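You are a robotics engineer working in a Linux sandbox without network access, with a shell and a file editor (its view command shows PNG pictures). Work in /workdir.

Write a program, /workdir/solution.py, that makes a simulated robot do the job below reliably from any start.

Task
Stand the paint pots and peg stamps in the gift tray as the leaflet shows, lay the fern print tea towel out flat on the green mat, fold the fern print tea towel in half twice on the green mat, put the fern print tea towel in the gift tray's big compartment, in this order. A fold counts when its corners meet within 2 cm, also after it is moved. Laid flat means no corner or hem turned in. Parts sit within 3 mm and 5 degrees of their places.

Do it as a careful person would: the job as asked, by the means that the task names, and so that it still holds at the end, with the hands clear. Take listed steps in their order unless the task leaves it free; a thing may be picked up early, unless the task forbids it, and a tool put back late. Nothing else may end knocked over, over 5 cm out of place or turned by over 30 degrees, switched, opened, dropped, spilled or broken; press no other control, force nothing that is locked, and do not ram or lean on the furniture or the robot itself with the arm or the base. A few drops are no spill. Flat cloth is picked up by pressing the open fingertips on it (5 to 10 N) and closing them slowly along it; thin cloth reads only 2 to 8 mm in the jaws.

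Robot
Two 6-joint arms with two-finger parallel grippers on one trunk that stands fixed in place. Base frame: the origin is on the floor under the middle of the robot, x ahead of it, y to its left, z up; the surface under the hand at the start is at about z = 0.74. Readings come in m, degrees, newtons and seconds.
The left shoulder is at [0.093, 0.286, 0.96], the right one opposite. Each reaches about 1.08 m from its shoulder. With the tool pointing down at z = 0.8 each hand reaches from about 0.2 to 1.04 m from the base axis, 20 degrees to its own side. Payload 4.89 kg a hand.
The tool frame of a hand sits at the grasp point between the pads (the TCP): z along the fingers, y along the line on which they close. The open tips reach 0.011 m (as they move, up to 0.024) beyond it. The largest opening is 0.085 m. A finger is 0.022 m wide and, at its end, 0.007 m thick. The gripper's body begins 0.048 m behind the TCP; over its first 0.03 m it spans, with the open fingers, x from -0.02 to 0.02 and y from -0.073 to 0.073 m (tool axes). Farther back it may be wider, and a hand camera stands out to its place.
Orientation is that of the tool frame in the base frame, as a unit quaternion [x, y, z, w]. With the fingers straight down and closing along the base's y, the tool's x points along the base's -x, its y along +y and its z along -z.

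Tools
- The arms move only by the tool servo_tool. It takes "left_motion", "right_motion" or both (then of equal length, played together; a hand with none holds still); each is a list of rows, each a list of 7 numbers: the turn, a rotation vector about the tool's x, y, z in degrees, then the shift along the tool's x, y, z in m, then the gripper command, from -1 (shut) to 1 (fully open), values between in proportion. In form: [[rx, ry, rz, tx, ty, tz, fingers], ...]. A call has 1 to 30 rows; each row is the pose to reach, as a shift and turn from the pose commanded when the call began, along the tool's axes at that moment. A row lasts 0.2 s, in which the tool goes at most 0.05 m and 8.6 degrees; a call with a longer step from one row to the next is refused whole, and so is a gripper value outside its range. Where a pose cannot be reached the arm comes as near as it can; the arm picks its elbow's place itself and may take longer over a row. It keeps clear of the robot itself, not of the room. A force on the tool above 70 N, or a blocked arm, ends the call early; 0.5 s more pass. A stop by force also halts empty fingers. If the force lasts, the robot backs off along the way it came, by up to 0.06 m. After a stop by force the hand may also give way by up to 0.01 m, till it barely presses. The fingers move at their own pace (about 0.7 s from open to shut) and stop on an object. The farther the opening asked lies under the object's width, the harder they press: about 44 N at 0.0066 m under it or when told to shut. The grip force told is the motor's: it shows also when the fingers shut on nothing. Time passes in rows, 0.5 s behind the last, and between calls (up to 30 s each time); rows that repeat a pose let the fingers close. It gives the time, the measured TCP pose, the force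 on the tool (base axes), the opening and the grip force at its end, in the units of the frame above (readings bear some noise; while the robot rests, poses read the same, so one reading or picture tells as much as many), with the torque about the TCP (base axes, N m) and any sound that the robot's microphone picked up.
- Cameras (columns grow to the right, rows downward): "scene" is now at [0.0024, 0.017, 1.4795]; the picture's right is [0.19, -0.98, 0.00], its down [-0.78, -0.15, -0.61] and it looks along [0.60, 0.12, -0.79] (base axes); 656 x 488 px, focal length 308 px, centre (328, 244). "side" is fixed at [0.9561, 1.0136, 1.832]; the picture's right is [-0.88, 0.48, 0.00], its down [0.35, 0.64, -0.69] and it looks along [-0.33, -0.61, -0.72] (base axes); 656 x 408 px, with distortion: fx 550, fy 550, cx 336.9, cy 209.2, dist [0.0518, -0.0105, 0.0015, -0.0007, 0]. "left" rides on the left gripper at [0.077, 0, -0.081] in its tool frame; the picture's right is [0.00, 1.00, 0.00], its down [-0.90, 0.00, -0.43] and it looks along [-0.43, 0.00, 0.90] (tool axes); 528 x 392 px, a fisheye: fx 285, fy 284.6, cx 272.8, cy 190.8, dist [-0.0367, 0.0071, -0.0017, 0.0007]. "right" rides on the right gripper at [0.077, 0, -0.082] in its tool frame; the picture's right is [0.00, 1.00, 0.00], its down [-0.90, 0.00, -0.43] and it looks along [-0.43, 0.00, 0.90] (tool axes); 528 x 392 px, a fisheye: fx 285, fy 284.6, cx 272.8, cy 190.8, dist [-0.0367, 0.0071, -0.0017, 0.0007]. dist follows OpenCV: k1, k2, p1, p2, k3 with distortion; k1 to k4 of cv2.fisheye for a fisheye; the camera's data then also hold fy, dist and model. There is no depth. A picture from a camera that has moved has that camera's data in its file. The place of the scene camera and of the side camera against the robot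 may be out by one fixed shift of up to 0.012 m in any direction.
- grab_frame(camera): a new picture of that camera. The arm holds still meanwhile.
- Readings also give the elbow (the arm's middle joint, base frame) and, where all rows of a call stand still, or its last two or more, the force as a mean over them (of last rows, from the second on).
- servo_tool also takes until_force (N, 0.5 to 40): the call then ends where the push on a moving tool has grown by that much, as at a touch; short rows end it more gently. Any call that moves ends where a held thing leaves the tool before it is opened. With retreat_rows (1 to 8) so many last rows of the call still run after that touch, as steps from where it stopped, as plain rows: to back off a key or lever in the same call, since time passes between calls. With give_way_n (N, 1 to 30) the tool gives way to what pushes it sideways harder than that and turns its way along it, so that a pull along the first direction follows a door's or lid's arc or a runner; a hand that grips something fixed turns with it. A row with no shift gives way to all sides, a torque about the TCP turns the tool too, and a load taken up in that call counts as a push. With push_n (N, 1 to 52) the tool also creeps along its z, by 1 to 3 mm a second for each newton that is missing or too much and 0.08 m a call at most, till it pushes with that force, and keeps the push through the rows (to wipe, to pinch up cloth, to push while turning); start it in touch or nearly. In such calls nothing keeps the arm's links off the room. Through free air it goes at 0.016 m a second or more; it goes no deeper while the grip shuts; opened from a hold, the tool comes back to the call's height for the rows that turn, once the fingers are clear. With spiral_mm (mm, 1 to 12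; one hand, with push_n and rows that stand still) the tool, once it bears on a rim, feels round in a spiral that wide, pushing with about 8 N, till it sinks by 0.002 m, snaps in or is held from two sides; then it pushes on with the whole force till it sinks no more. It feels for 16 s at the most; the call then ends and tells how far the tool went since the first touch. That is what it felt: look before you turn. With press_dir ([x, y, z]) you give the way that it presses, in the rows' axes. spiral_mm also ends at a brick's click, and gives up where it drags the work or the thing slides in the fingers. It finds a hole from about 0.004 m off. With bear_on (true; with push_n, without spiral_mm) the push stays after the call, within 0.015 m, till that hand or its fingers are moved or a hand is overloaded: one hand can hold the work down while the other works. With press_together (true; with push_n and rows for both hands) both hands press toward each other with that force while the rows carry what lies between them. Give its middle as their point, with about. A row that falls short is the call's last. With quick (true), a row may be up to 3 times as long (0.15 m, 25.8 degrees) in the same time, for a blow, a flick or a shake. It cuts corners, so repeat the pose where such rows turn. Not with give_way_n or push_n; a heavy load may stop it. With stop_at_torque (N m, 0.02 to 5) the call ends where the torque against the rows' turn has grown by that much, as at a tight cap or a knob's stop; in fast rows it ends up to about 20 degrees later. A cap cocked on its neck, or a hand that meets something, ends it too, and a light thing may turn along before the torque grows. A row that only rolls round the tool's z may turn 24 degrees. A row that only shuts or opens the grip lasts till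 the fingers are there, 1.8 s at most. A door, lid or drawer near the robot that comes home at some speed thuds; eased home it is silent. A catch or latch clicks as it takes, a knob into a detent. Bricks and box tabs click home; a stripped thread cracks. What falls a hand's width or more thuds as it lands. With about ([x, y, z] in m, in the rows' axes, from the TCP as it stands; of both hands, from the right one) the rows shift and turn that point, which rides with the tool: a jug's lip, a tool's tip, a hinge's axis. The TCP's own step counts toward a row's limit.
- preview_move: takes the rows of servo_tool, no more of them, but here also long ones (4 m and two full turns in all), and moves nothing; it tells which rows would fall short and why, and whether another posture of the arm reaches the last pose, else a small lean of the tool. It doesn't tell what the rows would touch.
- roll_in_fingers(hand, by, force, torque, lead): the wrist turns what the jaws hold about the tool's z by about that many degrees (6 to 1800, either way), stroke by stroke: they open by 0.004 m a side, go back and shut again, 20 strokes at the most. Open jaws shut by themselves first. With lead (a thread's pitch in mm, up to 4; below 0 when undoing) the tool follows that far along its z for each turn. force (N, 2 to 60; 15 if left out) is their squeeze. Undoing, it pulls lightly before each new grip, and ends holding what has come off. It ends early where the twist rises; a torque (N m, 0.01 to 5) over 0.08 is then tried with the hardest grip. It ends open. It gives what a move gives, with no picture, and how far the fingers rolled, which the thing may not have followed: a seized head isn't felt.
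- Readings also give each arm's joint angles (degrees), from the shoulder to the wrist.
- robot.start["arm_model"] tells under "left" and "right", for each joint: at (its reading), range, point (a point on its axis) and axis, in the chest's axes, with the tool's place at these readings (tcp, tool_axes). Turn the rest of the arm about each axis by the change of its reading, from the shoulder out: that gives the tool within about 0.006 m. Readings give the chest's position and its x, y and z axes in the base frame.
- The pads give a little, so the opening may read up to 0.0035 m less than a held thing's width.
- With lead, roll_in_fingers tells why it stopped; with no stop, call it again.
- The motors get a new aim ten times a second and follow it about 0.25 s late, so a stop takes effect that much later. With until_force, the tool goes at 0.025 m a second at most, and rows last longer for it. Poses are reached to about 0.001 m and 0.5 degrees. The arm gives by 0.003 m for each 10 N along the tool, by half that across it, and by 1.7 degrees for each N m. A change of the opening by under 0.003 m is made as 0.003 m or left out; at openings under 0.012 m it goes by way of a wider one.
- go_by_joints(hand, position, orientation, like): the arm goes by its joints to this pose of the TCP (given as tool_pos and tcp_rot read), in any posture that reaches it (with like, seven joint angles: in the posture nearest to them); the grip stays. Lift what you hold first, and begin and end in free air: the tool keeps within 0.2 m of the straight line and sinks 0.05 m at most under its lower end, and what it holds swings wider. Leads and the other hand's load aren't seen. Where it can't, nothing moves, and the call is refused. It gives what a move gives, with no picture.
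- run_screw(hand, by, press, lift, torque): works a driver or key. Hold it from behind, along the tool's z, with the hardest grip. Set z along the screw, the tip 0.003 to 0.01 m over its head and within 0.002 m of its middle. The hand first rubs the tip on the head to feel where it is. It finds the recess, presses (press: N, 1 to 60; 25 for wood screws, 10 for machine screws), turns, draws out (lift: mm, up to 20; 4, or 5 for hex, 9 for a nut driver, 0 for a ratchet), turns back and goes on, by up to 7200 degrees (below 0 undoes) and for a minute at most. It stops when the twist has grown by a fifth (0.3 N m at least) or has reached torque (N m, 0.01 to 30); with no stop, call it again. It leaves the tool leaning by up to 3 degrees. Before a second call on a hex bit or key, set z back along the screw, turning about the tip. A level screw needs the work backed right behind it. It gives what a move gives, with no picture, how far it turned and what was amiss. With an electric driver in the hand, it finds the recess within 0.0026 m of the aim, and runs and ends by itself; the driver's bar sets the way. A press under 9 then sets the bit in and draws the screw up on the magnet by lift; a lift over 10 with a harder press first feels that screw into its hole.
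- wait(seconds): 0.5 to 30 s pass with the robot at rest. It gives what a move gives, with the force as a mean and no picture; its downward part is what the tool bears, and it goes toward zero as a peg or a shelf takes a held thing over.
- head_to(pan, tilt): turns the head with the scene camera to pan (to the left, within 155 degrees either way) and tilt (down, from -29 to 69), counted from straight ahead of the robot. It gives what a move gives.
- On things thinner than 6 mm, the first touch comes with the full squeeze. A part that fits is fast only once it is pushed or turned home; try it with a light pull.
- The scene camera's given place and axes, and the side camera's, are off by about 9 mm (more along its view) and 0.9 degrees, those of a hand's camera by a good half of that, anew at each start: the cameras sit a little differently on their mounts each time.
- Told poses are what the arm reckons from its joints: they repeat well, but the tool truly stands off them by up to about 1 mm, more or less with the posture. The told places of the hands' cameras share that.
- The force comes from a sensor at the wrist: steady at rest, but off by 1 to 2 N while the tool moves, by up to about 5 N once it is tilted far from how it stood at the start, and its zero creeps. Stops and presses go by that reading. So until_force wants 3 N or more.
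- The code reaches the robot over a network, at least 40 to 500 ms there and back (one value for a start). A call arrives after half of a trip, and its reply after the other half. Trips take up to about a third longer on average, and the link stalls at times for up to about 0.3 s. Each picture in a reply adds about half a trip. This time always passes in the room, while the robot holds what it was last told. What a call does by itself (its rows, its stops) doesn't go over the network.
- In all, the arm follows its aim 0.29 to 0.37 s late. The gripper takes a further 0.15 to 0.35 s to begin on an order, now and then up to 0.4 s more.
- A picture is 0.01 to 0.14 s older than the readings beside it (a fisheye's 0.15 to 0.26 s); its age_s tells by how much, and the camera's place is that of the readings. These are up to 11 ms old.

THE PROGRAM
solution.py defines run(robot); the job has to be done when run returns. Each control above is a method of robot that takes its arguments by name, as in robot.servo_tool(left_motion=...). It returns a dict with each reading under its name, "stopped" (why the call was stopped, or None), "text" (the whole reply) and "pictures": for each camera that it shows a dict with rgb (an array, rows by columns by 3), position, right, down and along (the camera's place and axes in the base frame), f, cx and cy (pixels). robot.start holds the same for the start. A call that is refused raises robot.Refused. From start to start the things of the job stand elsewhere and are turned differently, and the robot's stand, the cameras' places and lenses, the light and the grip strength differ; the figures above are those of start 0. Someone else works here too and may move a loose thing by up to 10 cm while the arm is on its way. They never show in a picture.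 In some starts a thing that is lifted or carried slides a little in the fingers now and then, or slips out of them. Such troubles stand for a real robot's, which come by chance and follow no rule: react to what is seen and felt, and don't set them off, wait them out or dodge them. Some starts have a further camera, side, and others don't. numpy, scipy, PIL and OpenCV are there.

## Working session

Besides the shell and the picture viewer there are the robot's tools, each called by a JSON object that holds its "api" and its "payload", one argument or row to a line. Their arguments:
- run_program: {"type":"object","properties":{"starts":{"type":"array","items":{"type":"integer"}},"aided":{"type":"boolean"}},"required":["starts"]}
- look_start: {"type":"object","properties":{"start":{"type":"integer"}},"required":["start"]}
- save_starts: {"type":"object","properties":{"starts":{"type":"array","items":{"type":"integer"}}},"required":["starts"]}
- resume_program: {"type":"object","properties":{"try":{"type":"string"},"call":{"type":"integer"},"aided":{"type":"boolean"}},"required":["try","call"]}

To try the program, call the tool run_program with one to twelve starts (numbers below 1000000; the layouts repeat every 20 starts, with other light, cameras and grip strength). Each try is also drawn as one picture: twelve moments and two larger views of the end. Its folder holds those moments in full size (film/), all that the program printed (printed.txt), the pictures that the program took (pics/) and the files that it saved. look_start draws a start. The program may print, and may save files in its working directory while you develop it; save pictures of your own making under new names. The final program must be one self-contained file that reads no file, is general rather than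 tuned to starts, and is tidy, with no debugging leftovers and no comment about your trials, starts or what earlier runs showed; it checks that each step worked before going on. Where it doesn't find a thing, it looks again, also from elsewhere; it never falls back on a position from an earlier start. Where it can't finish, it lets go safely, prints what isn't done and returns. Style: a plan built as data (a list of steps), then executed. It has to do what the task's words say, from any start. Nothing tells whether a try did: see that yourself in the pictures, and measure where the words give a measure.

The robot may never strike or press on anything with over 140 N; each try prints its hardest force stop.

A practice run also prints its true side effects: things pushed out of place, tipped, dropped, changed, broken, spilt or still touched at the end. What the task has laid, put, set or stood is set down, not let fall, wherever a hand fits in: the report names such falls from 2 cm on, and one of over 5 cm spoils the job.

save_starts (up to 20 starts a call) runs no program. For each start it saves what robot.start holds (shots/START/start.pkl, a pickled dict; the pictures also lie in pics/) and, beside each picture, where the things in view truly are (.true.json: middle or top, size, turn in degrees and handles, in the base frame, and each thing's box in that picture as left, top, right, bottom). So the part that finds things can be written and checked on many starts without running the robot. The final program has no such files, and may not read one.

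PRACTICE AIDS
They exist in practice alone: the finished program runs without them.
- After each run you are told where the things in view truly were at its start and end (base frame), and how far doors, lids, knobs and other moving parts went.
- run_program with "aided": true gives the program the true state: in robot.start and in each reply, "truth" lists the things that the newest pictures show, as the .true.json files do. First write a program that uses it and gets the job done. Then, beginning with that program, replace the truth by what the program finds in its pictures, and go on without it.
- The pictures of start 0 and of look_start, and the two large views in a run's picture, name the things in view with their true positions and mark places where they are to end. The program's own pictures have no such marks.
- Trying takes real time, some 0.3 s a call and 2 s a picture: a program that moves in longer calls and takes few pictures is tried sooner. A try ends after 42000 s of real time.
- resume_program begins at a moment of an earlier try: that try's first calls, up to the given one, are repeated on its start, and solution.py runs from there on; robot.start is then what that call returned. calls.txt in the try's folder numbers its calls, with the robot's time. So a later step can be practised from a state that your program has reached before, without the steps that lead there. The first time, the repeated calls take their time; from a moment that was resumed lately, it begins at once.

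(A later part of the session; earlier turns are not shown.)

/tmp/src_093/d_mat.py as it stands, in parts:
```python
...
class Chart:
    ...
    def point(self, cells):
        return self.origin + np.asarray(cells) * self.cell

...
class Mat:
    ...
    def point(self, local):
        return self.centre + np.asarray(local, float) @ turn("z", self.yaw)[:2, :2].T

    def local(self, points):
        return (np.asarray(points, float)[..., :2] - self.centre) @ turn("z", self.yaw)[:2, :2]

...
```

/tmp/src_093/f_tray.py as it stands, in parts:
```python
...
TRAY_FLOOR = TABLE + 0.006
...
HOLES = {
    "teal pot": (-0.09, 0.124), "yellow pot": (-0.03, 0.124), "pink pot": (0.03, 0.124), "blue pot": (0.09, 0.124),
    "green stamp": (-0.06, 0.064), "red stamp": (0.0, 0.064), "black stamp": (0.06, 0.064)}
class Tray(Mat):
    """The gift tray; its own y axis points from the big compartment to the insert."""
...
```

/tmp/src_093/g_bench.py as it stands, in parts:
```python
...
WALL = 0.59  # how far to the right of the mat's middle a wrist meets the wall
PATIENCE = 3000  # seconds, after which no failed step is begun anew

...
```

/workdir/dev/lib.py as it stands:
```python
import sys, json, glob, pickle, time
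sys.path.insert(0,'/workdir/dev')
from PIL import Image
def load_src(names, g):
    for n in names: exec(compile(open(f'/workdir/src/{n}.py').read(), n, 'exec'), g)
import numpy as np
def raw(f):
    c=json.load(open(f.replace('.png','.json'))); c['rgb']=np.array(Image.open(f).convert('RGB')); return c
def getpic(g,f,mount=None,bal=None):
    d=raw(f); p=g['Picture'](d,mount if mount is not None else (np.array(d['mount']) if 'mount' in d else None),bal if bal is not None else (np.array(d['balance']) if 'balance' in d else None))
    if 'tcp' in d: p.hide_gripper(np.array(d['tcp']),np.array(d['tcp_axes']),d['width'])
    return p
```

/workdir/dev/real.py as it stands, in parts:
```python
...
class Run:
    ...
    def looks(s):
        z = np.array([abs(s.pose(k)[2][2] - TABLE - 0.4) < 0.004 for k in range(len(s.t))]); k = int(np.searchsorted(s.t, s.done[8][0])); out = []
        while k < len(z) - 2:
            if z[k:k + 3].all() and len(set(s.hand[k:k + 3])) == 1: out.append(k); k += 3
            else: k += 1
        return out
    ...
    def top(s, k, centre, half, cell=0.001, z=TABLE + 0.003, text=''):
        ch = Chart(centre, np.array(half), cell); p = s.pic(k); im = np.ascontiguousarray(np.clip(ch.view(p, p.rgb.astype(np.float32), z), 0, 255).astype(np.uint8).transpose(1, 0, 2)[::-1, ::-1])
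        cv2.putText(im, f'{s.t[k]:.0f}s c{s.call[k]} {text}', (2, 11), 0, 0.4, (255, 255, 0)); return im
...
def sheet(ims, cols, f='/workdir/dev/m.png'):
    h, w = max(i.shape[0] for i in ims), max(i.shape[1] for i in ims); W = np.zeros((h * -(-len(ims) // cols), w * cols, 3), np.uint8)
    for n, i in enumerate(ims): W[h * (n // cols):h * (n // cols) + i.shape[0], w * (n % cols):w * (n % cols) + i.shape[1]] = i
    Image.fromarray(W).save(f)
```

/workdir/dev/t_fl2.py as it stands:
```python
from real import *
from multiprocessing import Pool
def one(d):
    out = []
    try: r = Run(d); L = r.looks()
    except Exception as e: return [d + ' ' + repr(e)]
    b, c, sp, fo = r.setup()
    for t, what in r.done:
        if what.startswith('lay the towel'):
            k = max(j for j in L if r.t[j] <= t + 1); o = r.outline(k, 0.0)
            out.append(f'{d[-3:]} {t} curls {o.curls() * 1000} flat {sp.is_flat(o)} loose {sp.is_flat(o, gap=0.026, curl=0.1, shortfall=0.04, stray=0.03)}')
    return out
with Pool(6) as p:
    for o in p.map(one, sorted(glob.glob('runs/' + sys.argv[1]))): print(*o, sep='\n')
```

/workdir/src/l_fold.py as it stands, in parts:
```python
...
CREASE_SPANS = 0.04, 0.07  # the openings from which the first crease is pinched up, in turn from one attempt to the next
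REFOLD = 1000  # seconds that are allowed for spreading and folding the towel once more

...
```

```bash
cd /workdir && cat src/j_cloth.py
```

```text
# ---------------------------------------------------------------- handling cloth

SPAN = 0.04  # the opening from which the fingers gather cloth
PRESS = 9.0  # newtons, with which they bear on it
INSET = 0.011  # from a hem to the middle of the fingertips
BRINK = 0.006  # from a corner to the inner face of the finger that is set on it
CAMERA = np.array([0.077, 0.0, -0.081])  # in the tool's frame
EMPTY = 0.0008  # shut fingers that read less hold no cloth
OVERHANG = 0.024  # how far a hem is laid out over the table's edge, to be taken by its faces
NEARER = 0.07  # how much nearer than usual a look has to reach to see that hem
UPRIGHT = np.zeros(2)


class Grip:
    """A pinch: the fingers meet at spot, both moving or only the one that goes along."""

    def __init__(self, spot, along, inward, centred=False, yaw=0.0, span=SPAN):
        self.spot, self.along, self.inward = np.array(spot), unit(along), unit(inward)
        self.centred, self.yaw, self.span = centred, yaw, span
        self.bulk = 0.0  # the way in which the towel leaves the fingers, counted from their yaw

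    @classmethod
    def at_corner(cls, tip, along, inward):
        """A pinch along a hem, which holds the very corner."""
        return cls(tip + (SPAN + BRINK) * along + INSET * inward, along, inward)

    @classmethod
    def across_corner(cls, corner):
        """A pinch whose ridge runs toward the corner's tip, and so leaves no flap."""
        depth = np.clip(0.03 / np.tan(np.radians(corner.angle / 2)), 0.034, 0.06)
        return cls(corner.tip + depth * corner.inward, left_of(corner.inward), corner.inward, centred=True)

    @property
    def start(self):
        """Where the middle between the open fingers is."""
        return self.spot - self.along * self.span / 2 * (not self.centred)


class Cloth:
    """Looks at the towel, pinches it, lifts it and lays it down."""

    def __init__(self, bench):
        self.bench, self.rig = bench, bench.rig
        self.held = {}  # the grip of each hand that holds the towel
        self.outward = {}
        self.outline = None

    def look(self, nearer=0.0):
        """The towel's outline, from three places above the mat; the view reaches that much nearer to the robot."""
        rig, mat, pictures = self.rig, self.bench.mat, []
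        hand = "right" if "left" in self.held else "left"
        if not self.held:
            self.bench.park(OTHER[hand])
        rig.rise(hand, CRUISE)
        for ahead, aside in ((0.04, 0.18), (-0.18, 0.1), (0.0, -0.02 if self.held else -0.06)):
            for back in np.arange(0, 0.2, 0.02):
                axes = tool(0, np.degrees(np.arctan2(back - ahead - nearer, 0.4)) - 12)
                place = at(mat.point([ahead - back, SIDE[hand] * aside]), TABLE + 0.4) - axes @ CAMERA
                if rig.room(hand, place, axes) > 6:
                    break
            rig.go(hand, (place, axes, WIDE), rest=1)
            pictures.append(rig.picture(hand))
        self.outline = Outline(pictures, mat, nearer)
        return self.outline

    def side(self, angle):
        """The middle and the outward normal of the towel's side that faces most nearly that way on the mat."""
        frame, way = self.outline.frame(), direction(self.bench.mat.yaw + angle)
        sides = [((first + last) / 2, left_of(unit(first - last))) for first, last in zip(frame, np.roll(frame, -1, 0))]
        return max(sides, key=lambda side: side[1] @ way)

    def edge(self, aside=0.0):
        """A point of the table's front edge, and its direction."""
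        mat = self.bench.mat
        return mat.point([-mat.half[0] - MARGIN, aside]), direction(mat.yaw + 90)

    def look_at_tray(self):
        """A picture of the big compartment, the towel's points in it and their depths."""
        bench = self.bench
        picture = bench.look("left", bench.tray.point(COMPARTMENT), 0.3)
        return picture, *towel_at_tray(picture, bench.tray, bench.mat)

    def find(self):
        """The towel's outline; if too little of it is on the mat, it is first fetched from in or beside the tray."""
        with contextlib.suppress(Trouble):
            if self.look().area > 0.1 * LONG * SHORT:
                return self.outline
        tray, (_, points, depths) = self.bench.tray, self.look_at_tray()
        local = tray.local(points)
        free = (np.abs(local - COMPARTMENT) < COMPARTMENT_HALF - 0.04).all(1) | (np.abs(local) > tray.half + 0.04).any(1)
        if (depths[free] > 0.012).any():
            grip = Grip(points[np.argmax(depths * free)], direction(tray.yaw), direction(tray.yaw + 90), centred=True)
            axes = self.stance("left", grip)
            if axes is None or self.bench.travel("left", self.touching(grip.spot, axes, SPAN) + 0.09 * UP, axes, SPAN):
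                raise Trouble("a hand doesn't get to the towel")
            grip.yaw = yaw_of(axes)
            self.gather({"left": grip})
            self.put_down()
        return self.look()

    def stance(self, hand, grip):
        """Tool axes for a pinch, as upright and as near the grip's yaw as the arm allows; None if out of reach."""
        yaw = grip.yaw + wrap(heading(grip.along) + 90 - grip.yaw, 180)
        for pitch in (0, 8, -8, 16, -16, 24, -24):
            for axes in (tool(yaw, pitch), tool(wrap(yaw + 180), pitch)):
                rooms = (self.rig.room(hand, self.touching(spot, axes, 0.0) + lift * UP, axes)
                         for spot, lift in ((grip.start, 0.09), (grip.spot, 0.0)))
                if abs(yaw_of(axes)) < max(135, abs(grip.yaw) + 10) and all(room > 4 for room in rooms):
                    return axes
        return None

    def aloft(self, hand, tips, yaw, lean=UPRIGHT):
        """The pose with the fingertips at a place, leaning as told or as nearly so as the arm allows."""
        choices = []
        for slant in sorted(range(-36, 61, 6), key=abs):
            axes = leaning([slant, 0]) @ leaning(lean) @ tool(yaw)
            place = tips - tip_reach(0.0) * axes[:, 2]
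            choices.append((self.rig.room(hand, place, axes), place, axes))
            if choices[-1][0] > 12:
                break
        return max(choices, key=lambda choice: choice[0])[1:]

    def tips(self, hand):
        place, axes = self.rig.aim[hand]
        return place + tip_reach(0.0) * axes[:, 2]

    def touching(self, spot, axes, opening):
        """Where the TCP is with the fingertips on the table at a spot."""
        return at(spot, TABLE + 0.011 * abs(axes[2, 0])) - tip_reach(opening) * axes[:, 2]

    def approach(self, hand, grip, axes):
        """Brings the open fingers over a grip, and corrects the grip by a close look."""
        rig = self.rig
        if axes is None or rig.go(hand, (self.touching(grip.start, axes, SPAN) + 0.09 * UP, axes, grip.span), rest=1):
            raise Trouble("a hand doesn't get to the towel")
        shift = self.outline.shift(rig.picture(hand), grip.start, self.bench.mat)
        if shift is None:
            raise Trouble("the towel isn't where it was")
        grip.spot, grip.yaw = grip.spot + shift, yaw_of(axes)
        grip.bulk = heading(grip.inward + grip.along * (not grip.centred)) - grip.yaw

    def pinch(self, grips):
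        for hand in sorted(grips, key=lambda h: -self.rig.aim[h][0][2]):
            self.approach(hand, grips[hand], self.stance(hand, grips[hand]))
        self.gather(grips)

    def press(self, grips, force):
        """Sets the open fingertips of one hand or both on the cloth under them."""
        rig = self.rig
        places = {h: self.touching(grip.start, rig.aim[h][1], grip.span) for h, grip in grips.items()}
        if rig.move(**{h: (place + 0.02 * UP,) for h, place in places.items()}):
            raise Trouble("a hand doesn't get to the towel")
        rig.move(step=0.005, options={"until_force": 5}, **{h: (place + 0.003 * UP,) for h, place in places.items()})
        rig.move(rest=1, options={"push_n": force}, **{h: (None,) for h in grips})

    def gather(self, grips):
        """Presses the fingertips on the cloth and closes them along it."""
        rig = self.rig
        self.press(grips, PRESS)
        tracks = {}
        for hand, grip in grips.items():
            poses = []
            for share in (0.25, 0.5, 0.75, 1.0):
                poses += [(None, None, grip.span * (1 - share))]
                poses += [(rig.aim[hand][0] + at(share * (grip.spot - grip.start), 0.0),)] * (not grip.centred)
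            tracks[hand] = rig.track(hand, poses + [(None,)])
            self.outward[hand] = -np.sign(grip.along @ rig.aim[hand][1][:2, 1])
        rig.play(tracks, push_n=PRESS)
        if any(rig.width(hand) < EMPTY for hand in grips):
            self.release(*grips)
            raise Trouble("the fingers didn't get hold of the towel")
        self.held.update(grips)

    def iron(self, grips):
        """Draws a hem out by its corners; then the inner fingers hold them down while the outer ones stroke them flat."""
        rig, tracks = self.rig, {}
        for hand, grip in sorted(grips.items()):
            self.approach(hand, grip, leaning(-1.5 * grip.inward) @ self.stance(hand, grip))
        self.press(grips, PRESS)
        pull = -0.011 * sum(grip.inward for grip in grips.values())
        for hand, grip in grips.items():
            drawn = rig.aim[hand][0] + at(pull - 0.009 * grip.inward, 0.0)
            stroke = [(drawn + at((grip.span - opening) / 2 * grip.inward, tip_reach(opening) - tip_reach(grip.span)), None, opening)
                      for opening in np.linspace(grip.span, 0.08, 15)]
            tracks[hand] = rig.track(hand, stroke, step=0.006)
        rig.play(tracks, push_n=PRESS)
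        self.release(*grips, opening=0.08)

    def slide(self, grips, *legs):
        """Presses the open fingertips on all layers and slides them; each leg gives the grips' spots a goal each, and a twist."""
        rig, stopped = self.rig, None
        for hand, grip in grips.items():
            self.approach(hand, grip, self.stance(hand, grip))
        self.press(grips, 5.0)
        offsets = {hand: rig.aim[hand][0][:2] - grip.spot for hand, grip in grips.items()}
        for *goals, twist in legs:
            poses = {hand: (at(goal + offsets[hand], rig.aim[hand][0][2]), turn("z", twist) @ rig.aim[hand][1])
                     for hand, goal in zip(grips, goals)}
            stopped = stopped or rig.move(step=0.008, rows=1 + abs(twist) // 4.5, rest=1, options={"push_n": 5.0}, **poses)
        self.release(*grips, opening=max(grip.span for grip in grips.values()))
        self.check(stopped)

    def clasp(self, spots, way, overhang, closer=0.0, dip=0.03, lean=38):
        """Takes the end that stands out over the table's edge by its faces: the lower fingers swing it up, then the upper ones shut."""
        rig, grips, tracks = self.rig, {}, {}
        arc = [np.maximum(overhang * direction(angle) - (overhang - 0.005) * direction(90 - lean) - [closer, 0], [0.004, -dip])
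               for angle in (-30, 0, 25, 45)]
        for hand, spot in spots.items():
            grip = grips[hand] = Grip(spot, way, way, True, heading(way) + (90 if len(spots) == 1 else -90 * SIDE[hand]))
            axes = leaning(lean * way) @ tool(grip.yaw)
            under = -axes[:, 1] * np.sign(axes[2, 1])

            def jaw(out, height, opening=WIDE):
                """The pose with the lower pad's tip that far outside the edge, and that high."""
                return at(spot - out * way, TABLE + height) - under * opening / 2 - tip_reach(opening) * axes[:, 2], axes, opening

            while rig.room(hand, *jaw(overhang + 0.011, 0.1)[:2]) < 7 and distance(spot, grip.spot) < 0.05:
                spot = spot - 0.01 * SIDE[hand] * left_of(way)
            if rig.go(hand, jaw(overhang + 0.006, 0.1)):
                raise Trouble("a hand doesn't get to the towel")
            poses = [jaw(overhang + 0.011, -dip), *(jaw(*tip) for tip in arc)]
            for wider, opening in ((WIDE, 0.068), (0.068, 0.05), (0.05, 0.03), (0.03, 0.012), (0.012, 0.0)):
                poses += [jaw(*arc[-1], wider)[:2] + (opening,), jaw(*arc[-1], max(opening, 0.003))[:2] + (opening,)]
            tracks[hand] = rig.track(hand, poses, step=0.02) + poses[-1:] * 2
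        self.held.update(grips)
        self.check(rig.play(tracks))

    def check(self, stopped):
        """Makes sure that a move went through with the cloth still in the fingers."""
        if any(self.rig.width(hand) < EMPTY for hand in self.held):
            raise Trouble("the towel isn't in the fingers")
        if stopped:
            raise Trouble("a hand didn't get there with the towel")

    def release(self, *hands, opening=SPAN):
        """Opens the fingers and lifts them off."""
        rig = self.rig
        rig.move(rest=1, **{h: (None, None, opening) for h in hands})
        clear = {h: (rig.aim[h][0] - 0.07 * rig.aim[h][1][:, 2],) for h in hands}
        if rig.move(step=0.025, **clear):
            rig.move(step=0.025, **clear)
        self.held = {h: grip for h, grip in self.held.items() if h not in hands}

    def smooth_out(self):
        """Lets go by undoing the pinch: the loose end is swept under the outer finger, which draws the ridge flat."""
        rig, tracks = self.rig, {}
        for hand in (h for h, grip in self.held.items() if not grip.centred):
            axes, spot = rig.aim[hand][1], self.tips(hand)[:2]
            way = self.outward[hand] * unit(axes[:2, 1])

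            def pose(out, lift, opening=0.0):
                return (self.touching(spot + out * way, axes, opening) + lift * UP,)

            poses = [pose(0, 0.02), pose(-0.006, 0.011), pose(-0.012, 0.005), pose(-0.014, 0.001), pose(-0.014, 0.001), pose(0, 0.001)]
            for opening in np.linspace(0, SPAN, 5)[1:]:
                poses += [pose(opening / 2, 0.001, opening), (None, None, opening)]
            tracks[hand] = rig.track(hand, poses)
        if tracks:
            rig.play(tracks)
        self.release(*self.held)

    def trail(self, hand):
        """Lets the towel hang from one hand, and draws it out along the mat toward that hand's side."""
        rig, mat, side, grip = self.rig, self.bench.mat, SIDE[hand], self.held[hand]
        self.bench.park(OTHER[hand])
        yaw = wrap(-90 * side - grip.bulk)
        yaw = yaw if abs(yaw) < 120 else wrap(yaw + 180)
        ahead = min(0.0, 0.72 - mat.centre[0])
        top, *way_down = (self.aloft(hand, at(mat.point([ahead, aside * side]), TABLE + height), yaw)
                          for aside, height in ((-0.15, 0.535), (-0.12, 0.49), (0.05, 0.32), (0.25, 0.12), (0.3, 0.09)))
        halfway = self.aloft(hand, at((self.tips(hand) + top[0]) / 2, TABLE + 0.33), (yaw + grip.yaw) / 2)
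        grip.yaw = yaw
        self.check(rig.go(hand, halfway, top, step=0.035, rest=4))
        self.check(rig.go(hand, *way_down, step=0.03))

    def middle(self):
        return np.mean([self.tips(h) for h in self.held], axis=0)

    def bar(self):
        """From the right hand's fingertips to the left one's."""
        return (self.tips("left") - self.tips("right"))[:2]

    def spread(self):
        return float(np.linalg.norm(self.bar()))

    def swing(self, middle, height, angle=0.0, scale=1.0, lean=UPRIGHT, step=0.03, rest=0):
        """Moves the hands that hold the cloth like the ends of a bar, which turns by an angle and grows by a scale."""
        hands, centre, goal = sorted(self.held), self.middle(), at(middle, TABLE + height)

        def tips(hand, share):
            arm = (self.tips(hand) - centre) * [1 + share * (scale - 1), 1 + share * (scale - 1), 1 - share]
            return centre + share * (goal - centre) + turn("z", share * angle) @ arm

        first = {h: self.rig.aim[h][1] for h in hands}
        for grip in self.held.values():
            limit = max(150, abs(grip.yaw))
            grip.yaw = np.clip(grip.yaw + angle, -limit, limit)
        last = {h: self.aloft(h, tips(h, 1.0), self.held[h].yaw, lean)[1] for h in hands}
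        turning = max(10 * Rotation.from_matrix(first[h].T @ between(first[h], last[h], 0.1)).magnitude() for h in hands)
        longest = max(distance(tips(h, 0.0), tips(h, 0.1)) for h in hands) * 10
        rows = int(max(longest / step, turning / 0.12)) + 1
        tracks = {h: [] for h in hands}
        for hand in hands:
            for share in np.r_[np.linspace(0, 1, rows + 1)[1:], [1.0] * rest]:
                axes = between(first[hand], last[hand], share)
                tracks[hand].append((tips(hand, share) - tip_reach(0.0) * axes[:, 2], axes, 0.0))
        self.check(self.rig.play(tracks))

    def stretch(self, longest):
        """Draws the hands apart till the cloth between them is taut, or they are that far apart."""
        rig = self.rig
        way, slack = unit(self.tips("left") - self.tips("right")), longest - self.spread()
        if slack > 0.004 and rig.move(step=0.0025, options={"until_force": 3.5},
                                      **{h: (rig.aim[h][0] + SIDE[h] * way * slack / 2,) for h in HANDS}):
            rig.move(**{h: (rig.aim[h][0] - SIDE[h] * way * 0.002,) for h in HANDS})
        self.check(None)

    def hoist(self, longest=0.49):
        """Hangs the towel between both hands, taut, over the middle of the mat; gives how far apart they are."""
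        mat = self.bench.mat
        near = mat.point([min(0.0, 0.72 - mat.centre[0]), 0.0])
        self.swing((self.middle()[:2] + near) / 2, 0.17, scale=0.96)
        self.swing(near, LONG + 0.01, wrap(mat.yaw + 90 - heading(self.bar())), rest=2)
        self.stretch(longest)
        return self.spread()

    def lay_out(self, away, depth, end, floor=0.0):
        """Lays down what hangs that deep so that it trails: away from the robot (1) over the table's edge, or toward it (-1)."""
        mat = self.bench.mat
        if away > 0:
            drag = end[0] + mat.half[0] + MARGIN + 0.025 - depth
            course = (drag, -0.03), (drag + 0.075, 0.065), (0.03, 0.06)
        else:
            drag = min(mat.half[0] - 0.025 - end[0] - depth, 0.09)
            course = (drag, -0.025), (0.01 + drag / 2, 0.015), (0.015, 0.06)
        for k, (to_drag, laid) in enumerate(course):
            spot = mat.point([end[0] - away * (depth - laid + to_drag), end[1]])
            self.swing(spot, floor + depth - laid, step=0.02 if k else 0.03, rest=0 if k else 3)
        self.swing(mat.point(end), floor + 0.022, step=0.02, rest=1)

    def free_empty_hands(self):
        for hand in [h for h in self.held if self.rig.width(h) < EMPTY]:
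            self.release(hand)

    def put_down(self):
        """Lowers what the hands still hold onto the mat and lets go."""
        rig, mat = self.rig, self.bench.mat
        self.free_empty_hands()
        if len(self.held) == 1:
            hand = next(iter(self.held))
            self.bench.park(OTHER[hand])
            tips = self.tips(hand)
            spot = mat.point(np.clip(mat.local(tips), [-0.03, -0.1], [0.03, 0.1]))
            high = max(tips[2], TABLE + 0.44 * (distance(spot, tips[:2]) > 0.15))
            way = at(tips, high), at(spot, high), at(spot, TABLE + 0.04)
            rig.go(hand, *(self.aloft(hand, place, self.held[hand].yaw) for place in way), step=0.03)
        elif self.held:
            shift = at(mat.centre - self.middle()[:2], 0.0)
            rig.move(step=0.03, **{h: (rig.aim[h][0] + shift,) for h in HANDS})
            rig.move(step=0.03, **{h: (rig.aim[h][0] + (TABLE + 0.04 - self.tips(h)[2]) * UP,) for h in HANDS})
        if self.held:
            self.release(*self.held)
```

```bash
cd /workdir && sed -i 's/^PATIENCE = 3000/PATIENCE = 1700/' src/g_bench.py && sed -i 's/^REFOLD = 1000/REFOLD = 600/' src/l_fold.py && ./final.sh && grep -n "^PATIENCE\|^REFOLD\|^CREASE_SPANS\|^import\|^from" solution.py && grep -c "truth" solution.py; python -c "import solution; print('imports')"; rm -rf /tmp/src_094; cp -r src /tmp/src_094; cp solution.py /tmp/solution_094.py
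```

```text
ATTR? outline min 574
2313 solution.py
5:import collections
6:import contextlib
7:import functools
8:import itertools
10:import cv2
11:import numpy as np
12:from scipy import ndimage
13:from scipy.optimize import least_squares
14:from scipy.sparse import coo_matrix, csgraph
15:from scipy.spatial.transform import Rotation
794:PATIENCE = 1700  # seconds, after which no failed step is begun anew
2101:CREASE_SPANS = 0.04, 0.07  # the openings from which the first crease is pinched up, in turn from one attempt to the next
2102:REFOLD = 600  # seconds that are allowed for spreading and folding the towel once more
0
imports
```

{"api": "run_program", "payload": {
  "starts": [220,221,222,223]
}}

```text
start 220: the program ran to its end; ended at 863 s after 445 calls; force stops 0; side effects: none; picture: runs/094_start220/film.png
truly, at the start (base frame, m): gift tray middle [0.612, 0.49, 0.754], turned -98.0 degrees; teal fabric paint pot middle [0.612, -0.24, 0.771], turned -87.0 degrees; yellow fabric paint pot middle [0.47, -0.307, 0.771], turned 51.0 degrees; pink fabric paint pot middle [0.711, -0.329, 0.771], turned -5.0 degrees; blue fabric paint pot middle [0.679, -0.273, 0.771], turned -115.0 degrees; green peg stamp middle [0.555, -0.323, 0.771], turned 93.0 degrees; red peg stamp middle [0.611, -0.309, 0.771], turned 152.0 degrees; black peg stamp middle [0.55, -0.244, 0.771], turned 173.0 degrees; fern print tea towel middle [0.574, -0.001, 0.761], its own corners [[0.685, 0.059, 0.75], [0.612, -0.033, 0.741], [0.479, -0.048, 0.741], [0.48, 0.116, 0.744]], 24% lying open; green mat top [0.575, 0.07, 0.74], turned -90.0 degrees; gift tray's big compartment top [0.552, 0.498, 0.745], turned -98.0 degrees; small parts board middle [0.584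, -0.282, 0.744], turned -87.0 degrees
truly, at the end (base frame, m): gift tray middle [0.612, 0.49, 0.754], turned -98.0 degrees; teal fabric paint pot middle [0.747, 0.562, 0.767], turned -86.0 degrees; yellow fabric paint pot middle [0.738, 0.502, 0.767], turned 93.0 degrees; pink fabric paint pot middle [0.73, 0.443, 0.767], turned 40.0 degrees; blue fabric paint pot middle [0.721, 0.383, 0.767], turned -70.0 degrees; green peg stamp middle [0.684, 0.541, 0.767], turned 93.0 degrees; red peg stamp middle [0.675, 0.481, 0.767], turned -177.0 degrees; black peg stamp middle [0.666, 0.422, 0.767], turned -157.0 degrees; fern print tea towel middle [0.558, 0.5, 0.749], its own corners [[0.509, 0.615, 0.754], [0.511, 0.611, 0.747], [0.505, 0.614, 0.748], [0.508, 0.618, 0.752]], 26% lying open; green mat top [0.575, 0.07, 0.74], turned -90.0 degrees; gift tray's big compartment top [0.552, 0.498, 0.745], turned -98.0 degrees; small parts board middle [0.584, -0.282, 0.744], turned -87.0 degrees
Done at 13 s: find the mat and the tray.
Done at 75 s: stand the teal pot in its hole.
Done at 125 s: stand the yellow pot in its hole.
Done at 177 s: stand the pink pot in its hole.
Done at 226 s: stand the blue pot in its hole.
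Done at 274 s: stand the green stamp in its hole.
Done at 329 s: stand the red stamp in its hole.
Done at 382 s: stand the black stamp in its hole.
Done at 384 s: check that every part sits in its hole.
Done at 672 s: lay the towel out flat on the mat.
Done at 740 s: fold the towel in half.
Done at 784 s: fold the towel in half again.
Done at 809 s: turn the towel's open end to the table's edge.
Done at 814 s: find the tray again.
Done at 861 s: put the towel in the big compartment.
Done at 863 s: take the hands away.
The job is done.

start 221: the program ran to its end; ended at 1159 s after 596 calls; force stops 0; side effects: none; picture: runs/094_start221/film.png
truly, at the start (base frame, m): gift tray middle [0.741, 0.355, 0.754], turned -82.0 degrees; teal fabric paint pot middle [0.872, -0.479, 0.771], turned -79.0 degrees; yellow fabric paint pot middle [0.606, -0.507, 0.758], turned 84.0 degrees; pink fabric paint pot middle [0.614, -0.401, 0.758], turned -90.0 degrees; blue fabric paint pot middle [0.802, -0.499, 0.771], turned 179.0 degrees; green peg stamp middle [0.753, -0.48, 0.771], turned 90.0 degrees; red peg stamp middle [0.877, -0.412, 0.771], turned -120.0 degrees; black peg stamp middle [0.776, -0.392, 0.771], turned -137.0 degrees; fern print tea towel middle [0.816, -0.126, 0.76], its own corners [[0.923, -0.08, 0.748], [0.858, -0.169, 0.741], [0.746, -0.212, 0.741], [0.753, 0.009, 0.741]], 24% lying open; green mat top [0.775, -0.08, 0.74], turned -90.0 degrees; gift tray's big compartment top [0.682, 0.347, 0.745], turned -82.0 degrees; small parts board middle [0.785, -0.44, 0.744], turned -90.0 degrees
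truly, at the end (base frame, m): gift tray middle [0.73, 0.418, 0.754], turned -71.0 degrees; teal fabric paint pot middle [0.818, 0.544, 0.767], turned -68.0 degrees; yellow fabric paint pot middle [0.838, 0.487, 0.767], turned 146.0 degrees; pink fabric paint pot middle [0.857, 0.431, 0.767], turned -57.0 degrees; blue fabric paint pot middle [0.876, 0.375, 0.767], turned 148.0 degrees; green peg stamp middle [0.771, 0.496, 0.767], turned 90.0 degrees; red peg stamp middle [0.791, 0.439, 0.767], turned -135.0 degrees; black peg stamp middle [0.81, 0.384, 0.767], turned -152.0 degrees; fern print tea towel middle [0.681, 0.404, 0.749], its own corners [[0.59, 0.486, 0.746], [0.584, 0.478, 0.75], [0.58, 0.482, 0.747], [0.582, 0.483, 0.746]], 26% lying open; green mat top [0.775, -0.08, 0.74], turned -90.0 degrees; gift tray's big compartment top [0.673, 0.398, 0.745], turned -71.0 degrees; small parts board middle [0.785, -0.44, 0.744], turned -90.0 degrees
Done at 13 s: find the mat and the tray.
Done at 76 s: stand the teal pot in its hole.
Done at 162 s: stand the yellow pot in its hole.
Done at 329 s: stand the pink pot in its hole.
Done at 378 s: stand the blue pot in its hole.
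Done at 436 s: stand the green stamp in its hole.
Done at 489 s: stand the red stamp in its hole.
Done at 541 s: stand the black stamp in its hole.
Done at 546 s: check that every part sits in its hole.
the towel isn't in the fingers; looking again
Done at 955 s: lay the towel out flat on the mat.
Done at 1020 s: fold the towel in half.
Done at 1077 s: fold the towel in half again.
Done at 1103 s: turn the towel's open end to the table's edge.
Done at 1110 s: find the tray again.
Done at 1157 s: put the towel in the big compartment.
Done at 1159 s: take the hands away.
The job is done.

start 222: the program ran to its end; ended at 1096 s after 557 calls; force stops 0; side effects: none; picture: runs/094_start222/film.png
truly, at the start (base frame, m): gift tray middle [0.713, 0.503, 0.754], turned 99.0 degrees; teal fabric paint pot middle [0.766, -0.251, 0.771], turned -86.0 degrees; yellow fabric paint pot middle [0.865, -0.352, 0.771], turned -64.0 degrees; pink fabric paint pot middle [0.57, -0.189, 0.758], turned -134.0 degrees; blue fabric paint pot middle [0.799, -0.337, 0.771], turned -36.0 degrees; green peg stamp middle [0.711, -0.335, 0.771], turned 94.0 degrees; red peg stamp middle [0.831, -0.246, 0.771], turned 134.0 degrees; black peg stamp middle [0.716, -0.273, 0.771], turned 118.0 degrees; fern print tea towel middle [0.766, 0.024, 0.76], its own corners [[0.873, 0.07, 0.748], [0.808, -0.019, 0.741], [0.696, -0.062, 0.741], [0.703, 0.159, 0.741]], 24% lying open; green mat top [0.725, 0.07, 0.74], turned -90.0 degrees; gift tray's big compartment top [0.772, 0.512, 0.745], turned 99.0 degrees; small parts board middle [0.739, -0.293, 0.744], turned -86.0 degrees
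truly, at the end (base frame, m): gift tray middle [0.713, 0.503, 0.754], turned 99.0 degrees; teal fabric paint pot middle [0.606, 0.395, 0.767], turned -85.0 degrees; yellow fabric paint pot middle [0.595, 0.454, 0.767], turned -108.0 degrees; pink fabric paint pot middle [0.587, 0.514, 0.767], turned 161.0 degrees; blue fabric paint pot middle [0.576, 0.572, 0.767], turned -81.0 degrees; green peg stamp middle [0.66, 0.434, 0.767], turned 94.0 degrees; red peg stamp middle [0.65, 0.492, 0.767], turned 104.0 degrees; black peg stamp middle [0.642, 0.552, 0.767], turned 88.0 degrees; fern print tea towel middle [0.778, 0.514, 0.749], its own corners [[0.692, 0.607, 0.75], [0.696, 0.604, 0.752], [0.699, 0.602, 0.759], [0.695, 0.612, 0.746]], 26% lying open; green mat top [0.725, 0.07, 0.74], turned -90.0 degrees; gift tray's big compartment top [0.773, 0.512, 0.745], turned 99.0 degrees; small parts board middle [0.743, -0.302, 0.744], turned -89.0 degrees
Done at 14 s: find the mat and the tray.
Done at 76 s: stand the teal pot in its hole.
Done at 140 s: stand the yellow pot in its hole.
Done at 225 s: stand the pink pot in its hole.
Done at 280 s: stand the blue pot in its hole.
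Done at 333 s: stand the green stamp in its hole.
Done at 409 s: stand the red stamp in its hole.
Done at 473 s: stand the black stamp in its hole.
Done at 476 s: check that every part sits in its hole.
Done at 892 s: lay the towel out flat on the mat.
Done at 959 s: fold the towel in half.
Done at 1015 s: fold the towel in half again.
Done at 1041 s: turn the towel's open end to the table's edge.
Done at 1045 s: find the tray again.
Done at 1094 s: put the towel in the big compartment.
Done at 1096 s: take the hands away.
The job is done.

start 223: the program ran to its end; ended at 1320 s after 665 calls; force stops 0; side effects: none; picture: runs/094_start223/film.png
truly, at the start (base frame, m): gift tray middle [0.825, 0.397, 0.754], turned 77.0 degrees; teal fabric paint pot middle [0.816, -0.381, 0.771], turned 148.0 degrees; yellow fabric paint pot middle [0.669, -0.448, 0.771], turned -160.0 degrees; pink fabric paint pot middle [0.606, -0.352, 0.758], turned -85.0 degrees; blue fabric paint pot middle [0.883, -0.424, 0.771], turned -89.0 degrees; green peg stamp middle [0.818, -0.463, 0.771], turned -152.0 degrees; red peg stamp middle [0.882, -0.344, 0.771], turned 131.0 degrees; black peg stamp middle [0.748, -0.386, 0.771], turned -92.0 degrees; fern print tea towel middle [0.816, -0.076, 0.76], its own corners [[0.923, -0.03, 0.748], [0.858, -0.119, 0.741], [0.746, -0.162, 0.741], [0.753, 0.059, 0.741]], 24% lying open; green mat top [0.775, -0.03, 0.74], turned -90.0 degrees; gift tray's big compartment top [0.884, 0.383, 0.745], turned 77.0 degrees; small parts board middle [0.787, -0.385, 0.744], turned -89.0 degrees
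truly, at the end (base frame, m): gift tray middle [0.825, 0.397, 0.754], turned 77.0 degrees; teal fabric paint pot middle [0.685, 0.337, 0.767], turned 148.0 degrees; yellow fabric paint pot middle [0.699, 0.396, 0.767], turned -130.0 degrees; pink fabric paint pot middle [0.711, 0.453, 0.767], turned -55.0 degrees; blue fabric paint pot middle [0.724, 0.512, 0.767], turned -55.0 degrees; green peg stamp middle [0.751, 0.352, 0.767], turned -147.0 degrees; red peg stamp middle [0.763, 0.411, 0.767], turned 176.0 degrees; black peg stamp middle [0.776, 0.47, 0.767], turned -48.0 degrees; fern print tea towel middle [0.889, 0.384, 0.749], its own corners [[0.852, 0.498, 0.746], [0.848, 0.502, 0.752], [0.844, 0.506, 0.748], [0.845, 0.5, 0.747]], 26% lying open; green mat top [0.775, -0.03, 0.74], turned -90.0 degrees; gift tray's big compartment top [0.884, 0.383, 0.745], turned 77.0 degrees; small parts board middle [0.787, -0.385, 0.744], turned -89.0 degrees
Done at 13 s: find the mat and the tray.
Done at 72 s: stand the teal pot in its hole.
Done at 123 s: stand the yellow pot in its hole.
Done at 190 s: stand the pink pot in its hole.
Done at 244 s: stand the blue pot in its hole.
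the green stamp didn't get there; looking again
Done at 319 s: stand the green stamp in its hole.
Done at 369 s: stand the red stamp in its hole.
Done at 417 s: stand the black stamp in its hole.
Done at 420 s: check that every part sits in its hole.
the towel isn't in the fingers; looking again
the towel isn't in the fingers; looking again
the towel isn't in the fingers; looking again
Done at 1127 s: lay the towel out flat on the mat.
Done at 1191 s: fold the towel in half.
Done at 1241 s: fold the towel in half again.
Done at 1267 s: turn the towel's open end to the table's edge.
Done at 1271 s: find the tray again.
Done at 1318 s: put the towel in the big compartment.
Done at 1320 s: take the hands away.
The job is done.
```

```bash
cd /workdir && python - <<'E'
import numpy as np, itertools, solution as S
R = {
220: ([0.612,0.49],-98,[[0.747,0.562],[0.738,0.502],[0.73,0.443],[0.721,0.383],[0.684,0.541],[0.675,0.481],[0.666,0.422]],[[0.509,0.615,0.754],[0.511,0.611,0.747],[0.505,0.614,0.748],[0.508,0.618,0.752]]),
221: ([0.73,0.418],-71,[[0.818,0.544],[0.838,0.487],[0.857,0.431],[0.876,0.375],[0.771,0.496],[0.791,0.439],[0.81,0.384]],[[0.59,0.486,0.746],[0.584,0.478,0.75],[0.58,0.482,0.747],[0.582,0.483,0.746]]),
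222: ([0.713,0.503],99,[[0.606,0.395],[0.595,0.454],[0.587,0.514],[0.576,0.572],[0.66,0.434],[0.65,0.492],[0.642,0.552]],[[0.692,0.607,0.75],[0.696,0.604,0.752],[0.699,0.602,0.759],[0.695,0.612,0.746]]),
223: ([0.825,0.397],77,[[0.685,0.337],[0.699,0.396],[0.711,0.453],[0.724,0.512],[0.751,0.352],[0.763,0.411],[0.776,0.47]],[[0.852,0.498,0.746],[0.848,0.502,0.752],[0.844,0.506,0.748],[0.845,0.5,0.747]])}
for k,(c,yaw,P,C) in R.items():
    t = S.Tray(np.array(c), yaw)
    off = [1000*np.linalg.norm(t.point(np.array(h)[:2])-p) for h,p in zip(S.HOLES.values(),P)]
    print(k, 'parts off (mm)', np.round(off,1), 'corners apart (mm) %.1f' % (1000*max(np.linalg.norm(np.subtract(a,b)) for a,b in itertools.combinations(C,2))),
          'inside', bool((np.abs(t.local(np.array(C)[:,:2])-S.COMPARTMENT)<S.COMPARTMENT_HALF).all()))
E
timeout 100 python dev/t_fl2.py '094_*'
cat > dev/t_sheet.py <<'E'
from real import *
ims = []
for d in sorted(glob.glob('runs/' + sys.argv[1])):
    r = Run(d); L = r.looks()
    for t, what in r.done:
        if what.startswith(('lay the towel', 'fold the towel')):
            k = max(j for j in L if r.t[j] <= t + 1)
            ims.append(r.top(k + 2, r.mat.point([-0.02, 0]), [0.29, 0.29], 0.0016, text=d[-3:]))
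    ims.append(r.top(len(r.t) - 1, r.tray.centre, [0.18, 0.18], 0.001, z=TRAY_FLOOR + 0.004, text=d[-3:]))
sheet(ims, 4)
E
timeout 100 python dev/t_sheet.py '094_*'
```

```text
220 parts off (mm) [0.3 1.1 0.6 1.4 0.6 0.4 1.1] corners apart (mm) 9.1 inside True
221 parts off (mm) [0.5 0.6 1.  1.8 0.4 0.5 1.9] corners apart (mm) 10.8 inside True
222 parts off (mm) [1.4 0.2 1.4 0.7 0.9 1.  1.6] corners apart (mm) 16.9 inside True
223 parts off (mm) [1.1 1.6 1.1 0.7 2.1 0.5 0.2] corners apart (mm) 11.5 inside True
220 672 curls [6. 6. 8. 8.] flat True loose True
221 955 curls [5. 7. 4. 4.] flat True loose True
222 892 curls [12.  4.  5. 10.] flat True loose True
223 1127 curls [7. 4. 3. 5.] flat True loose True
```

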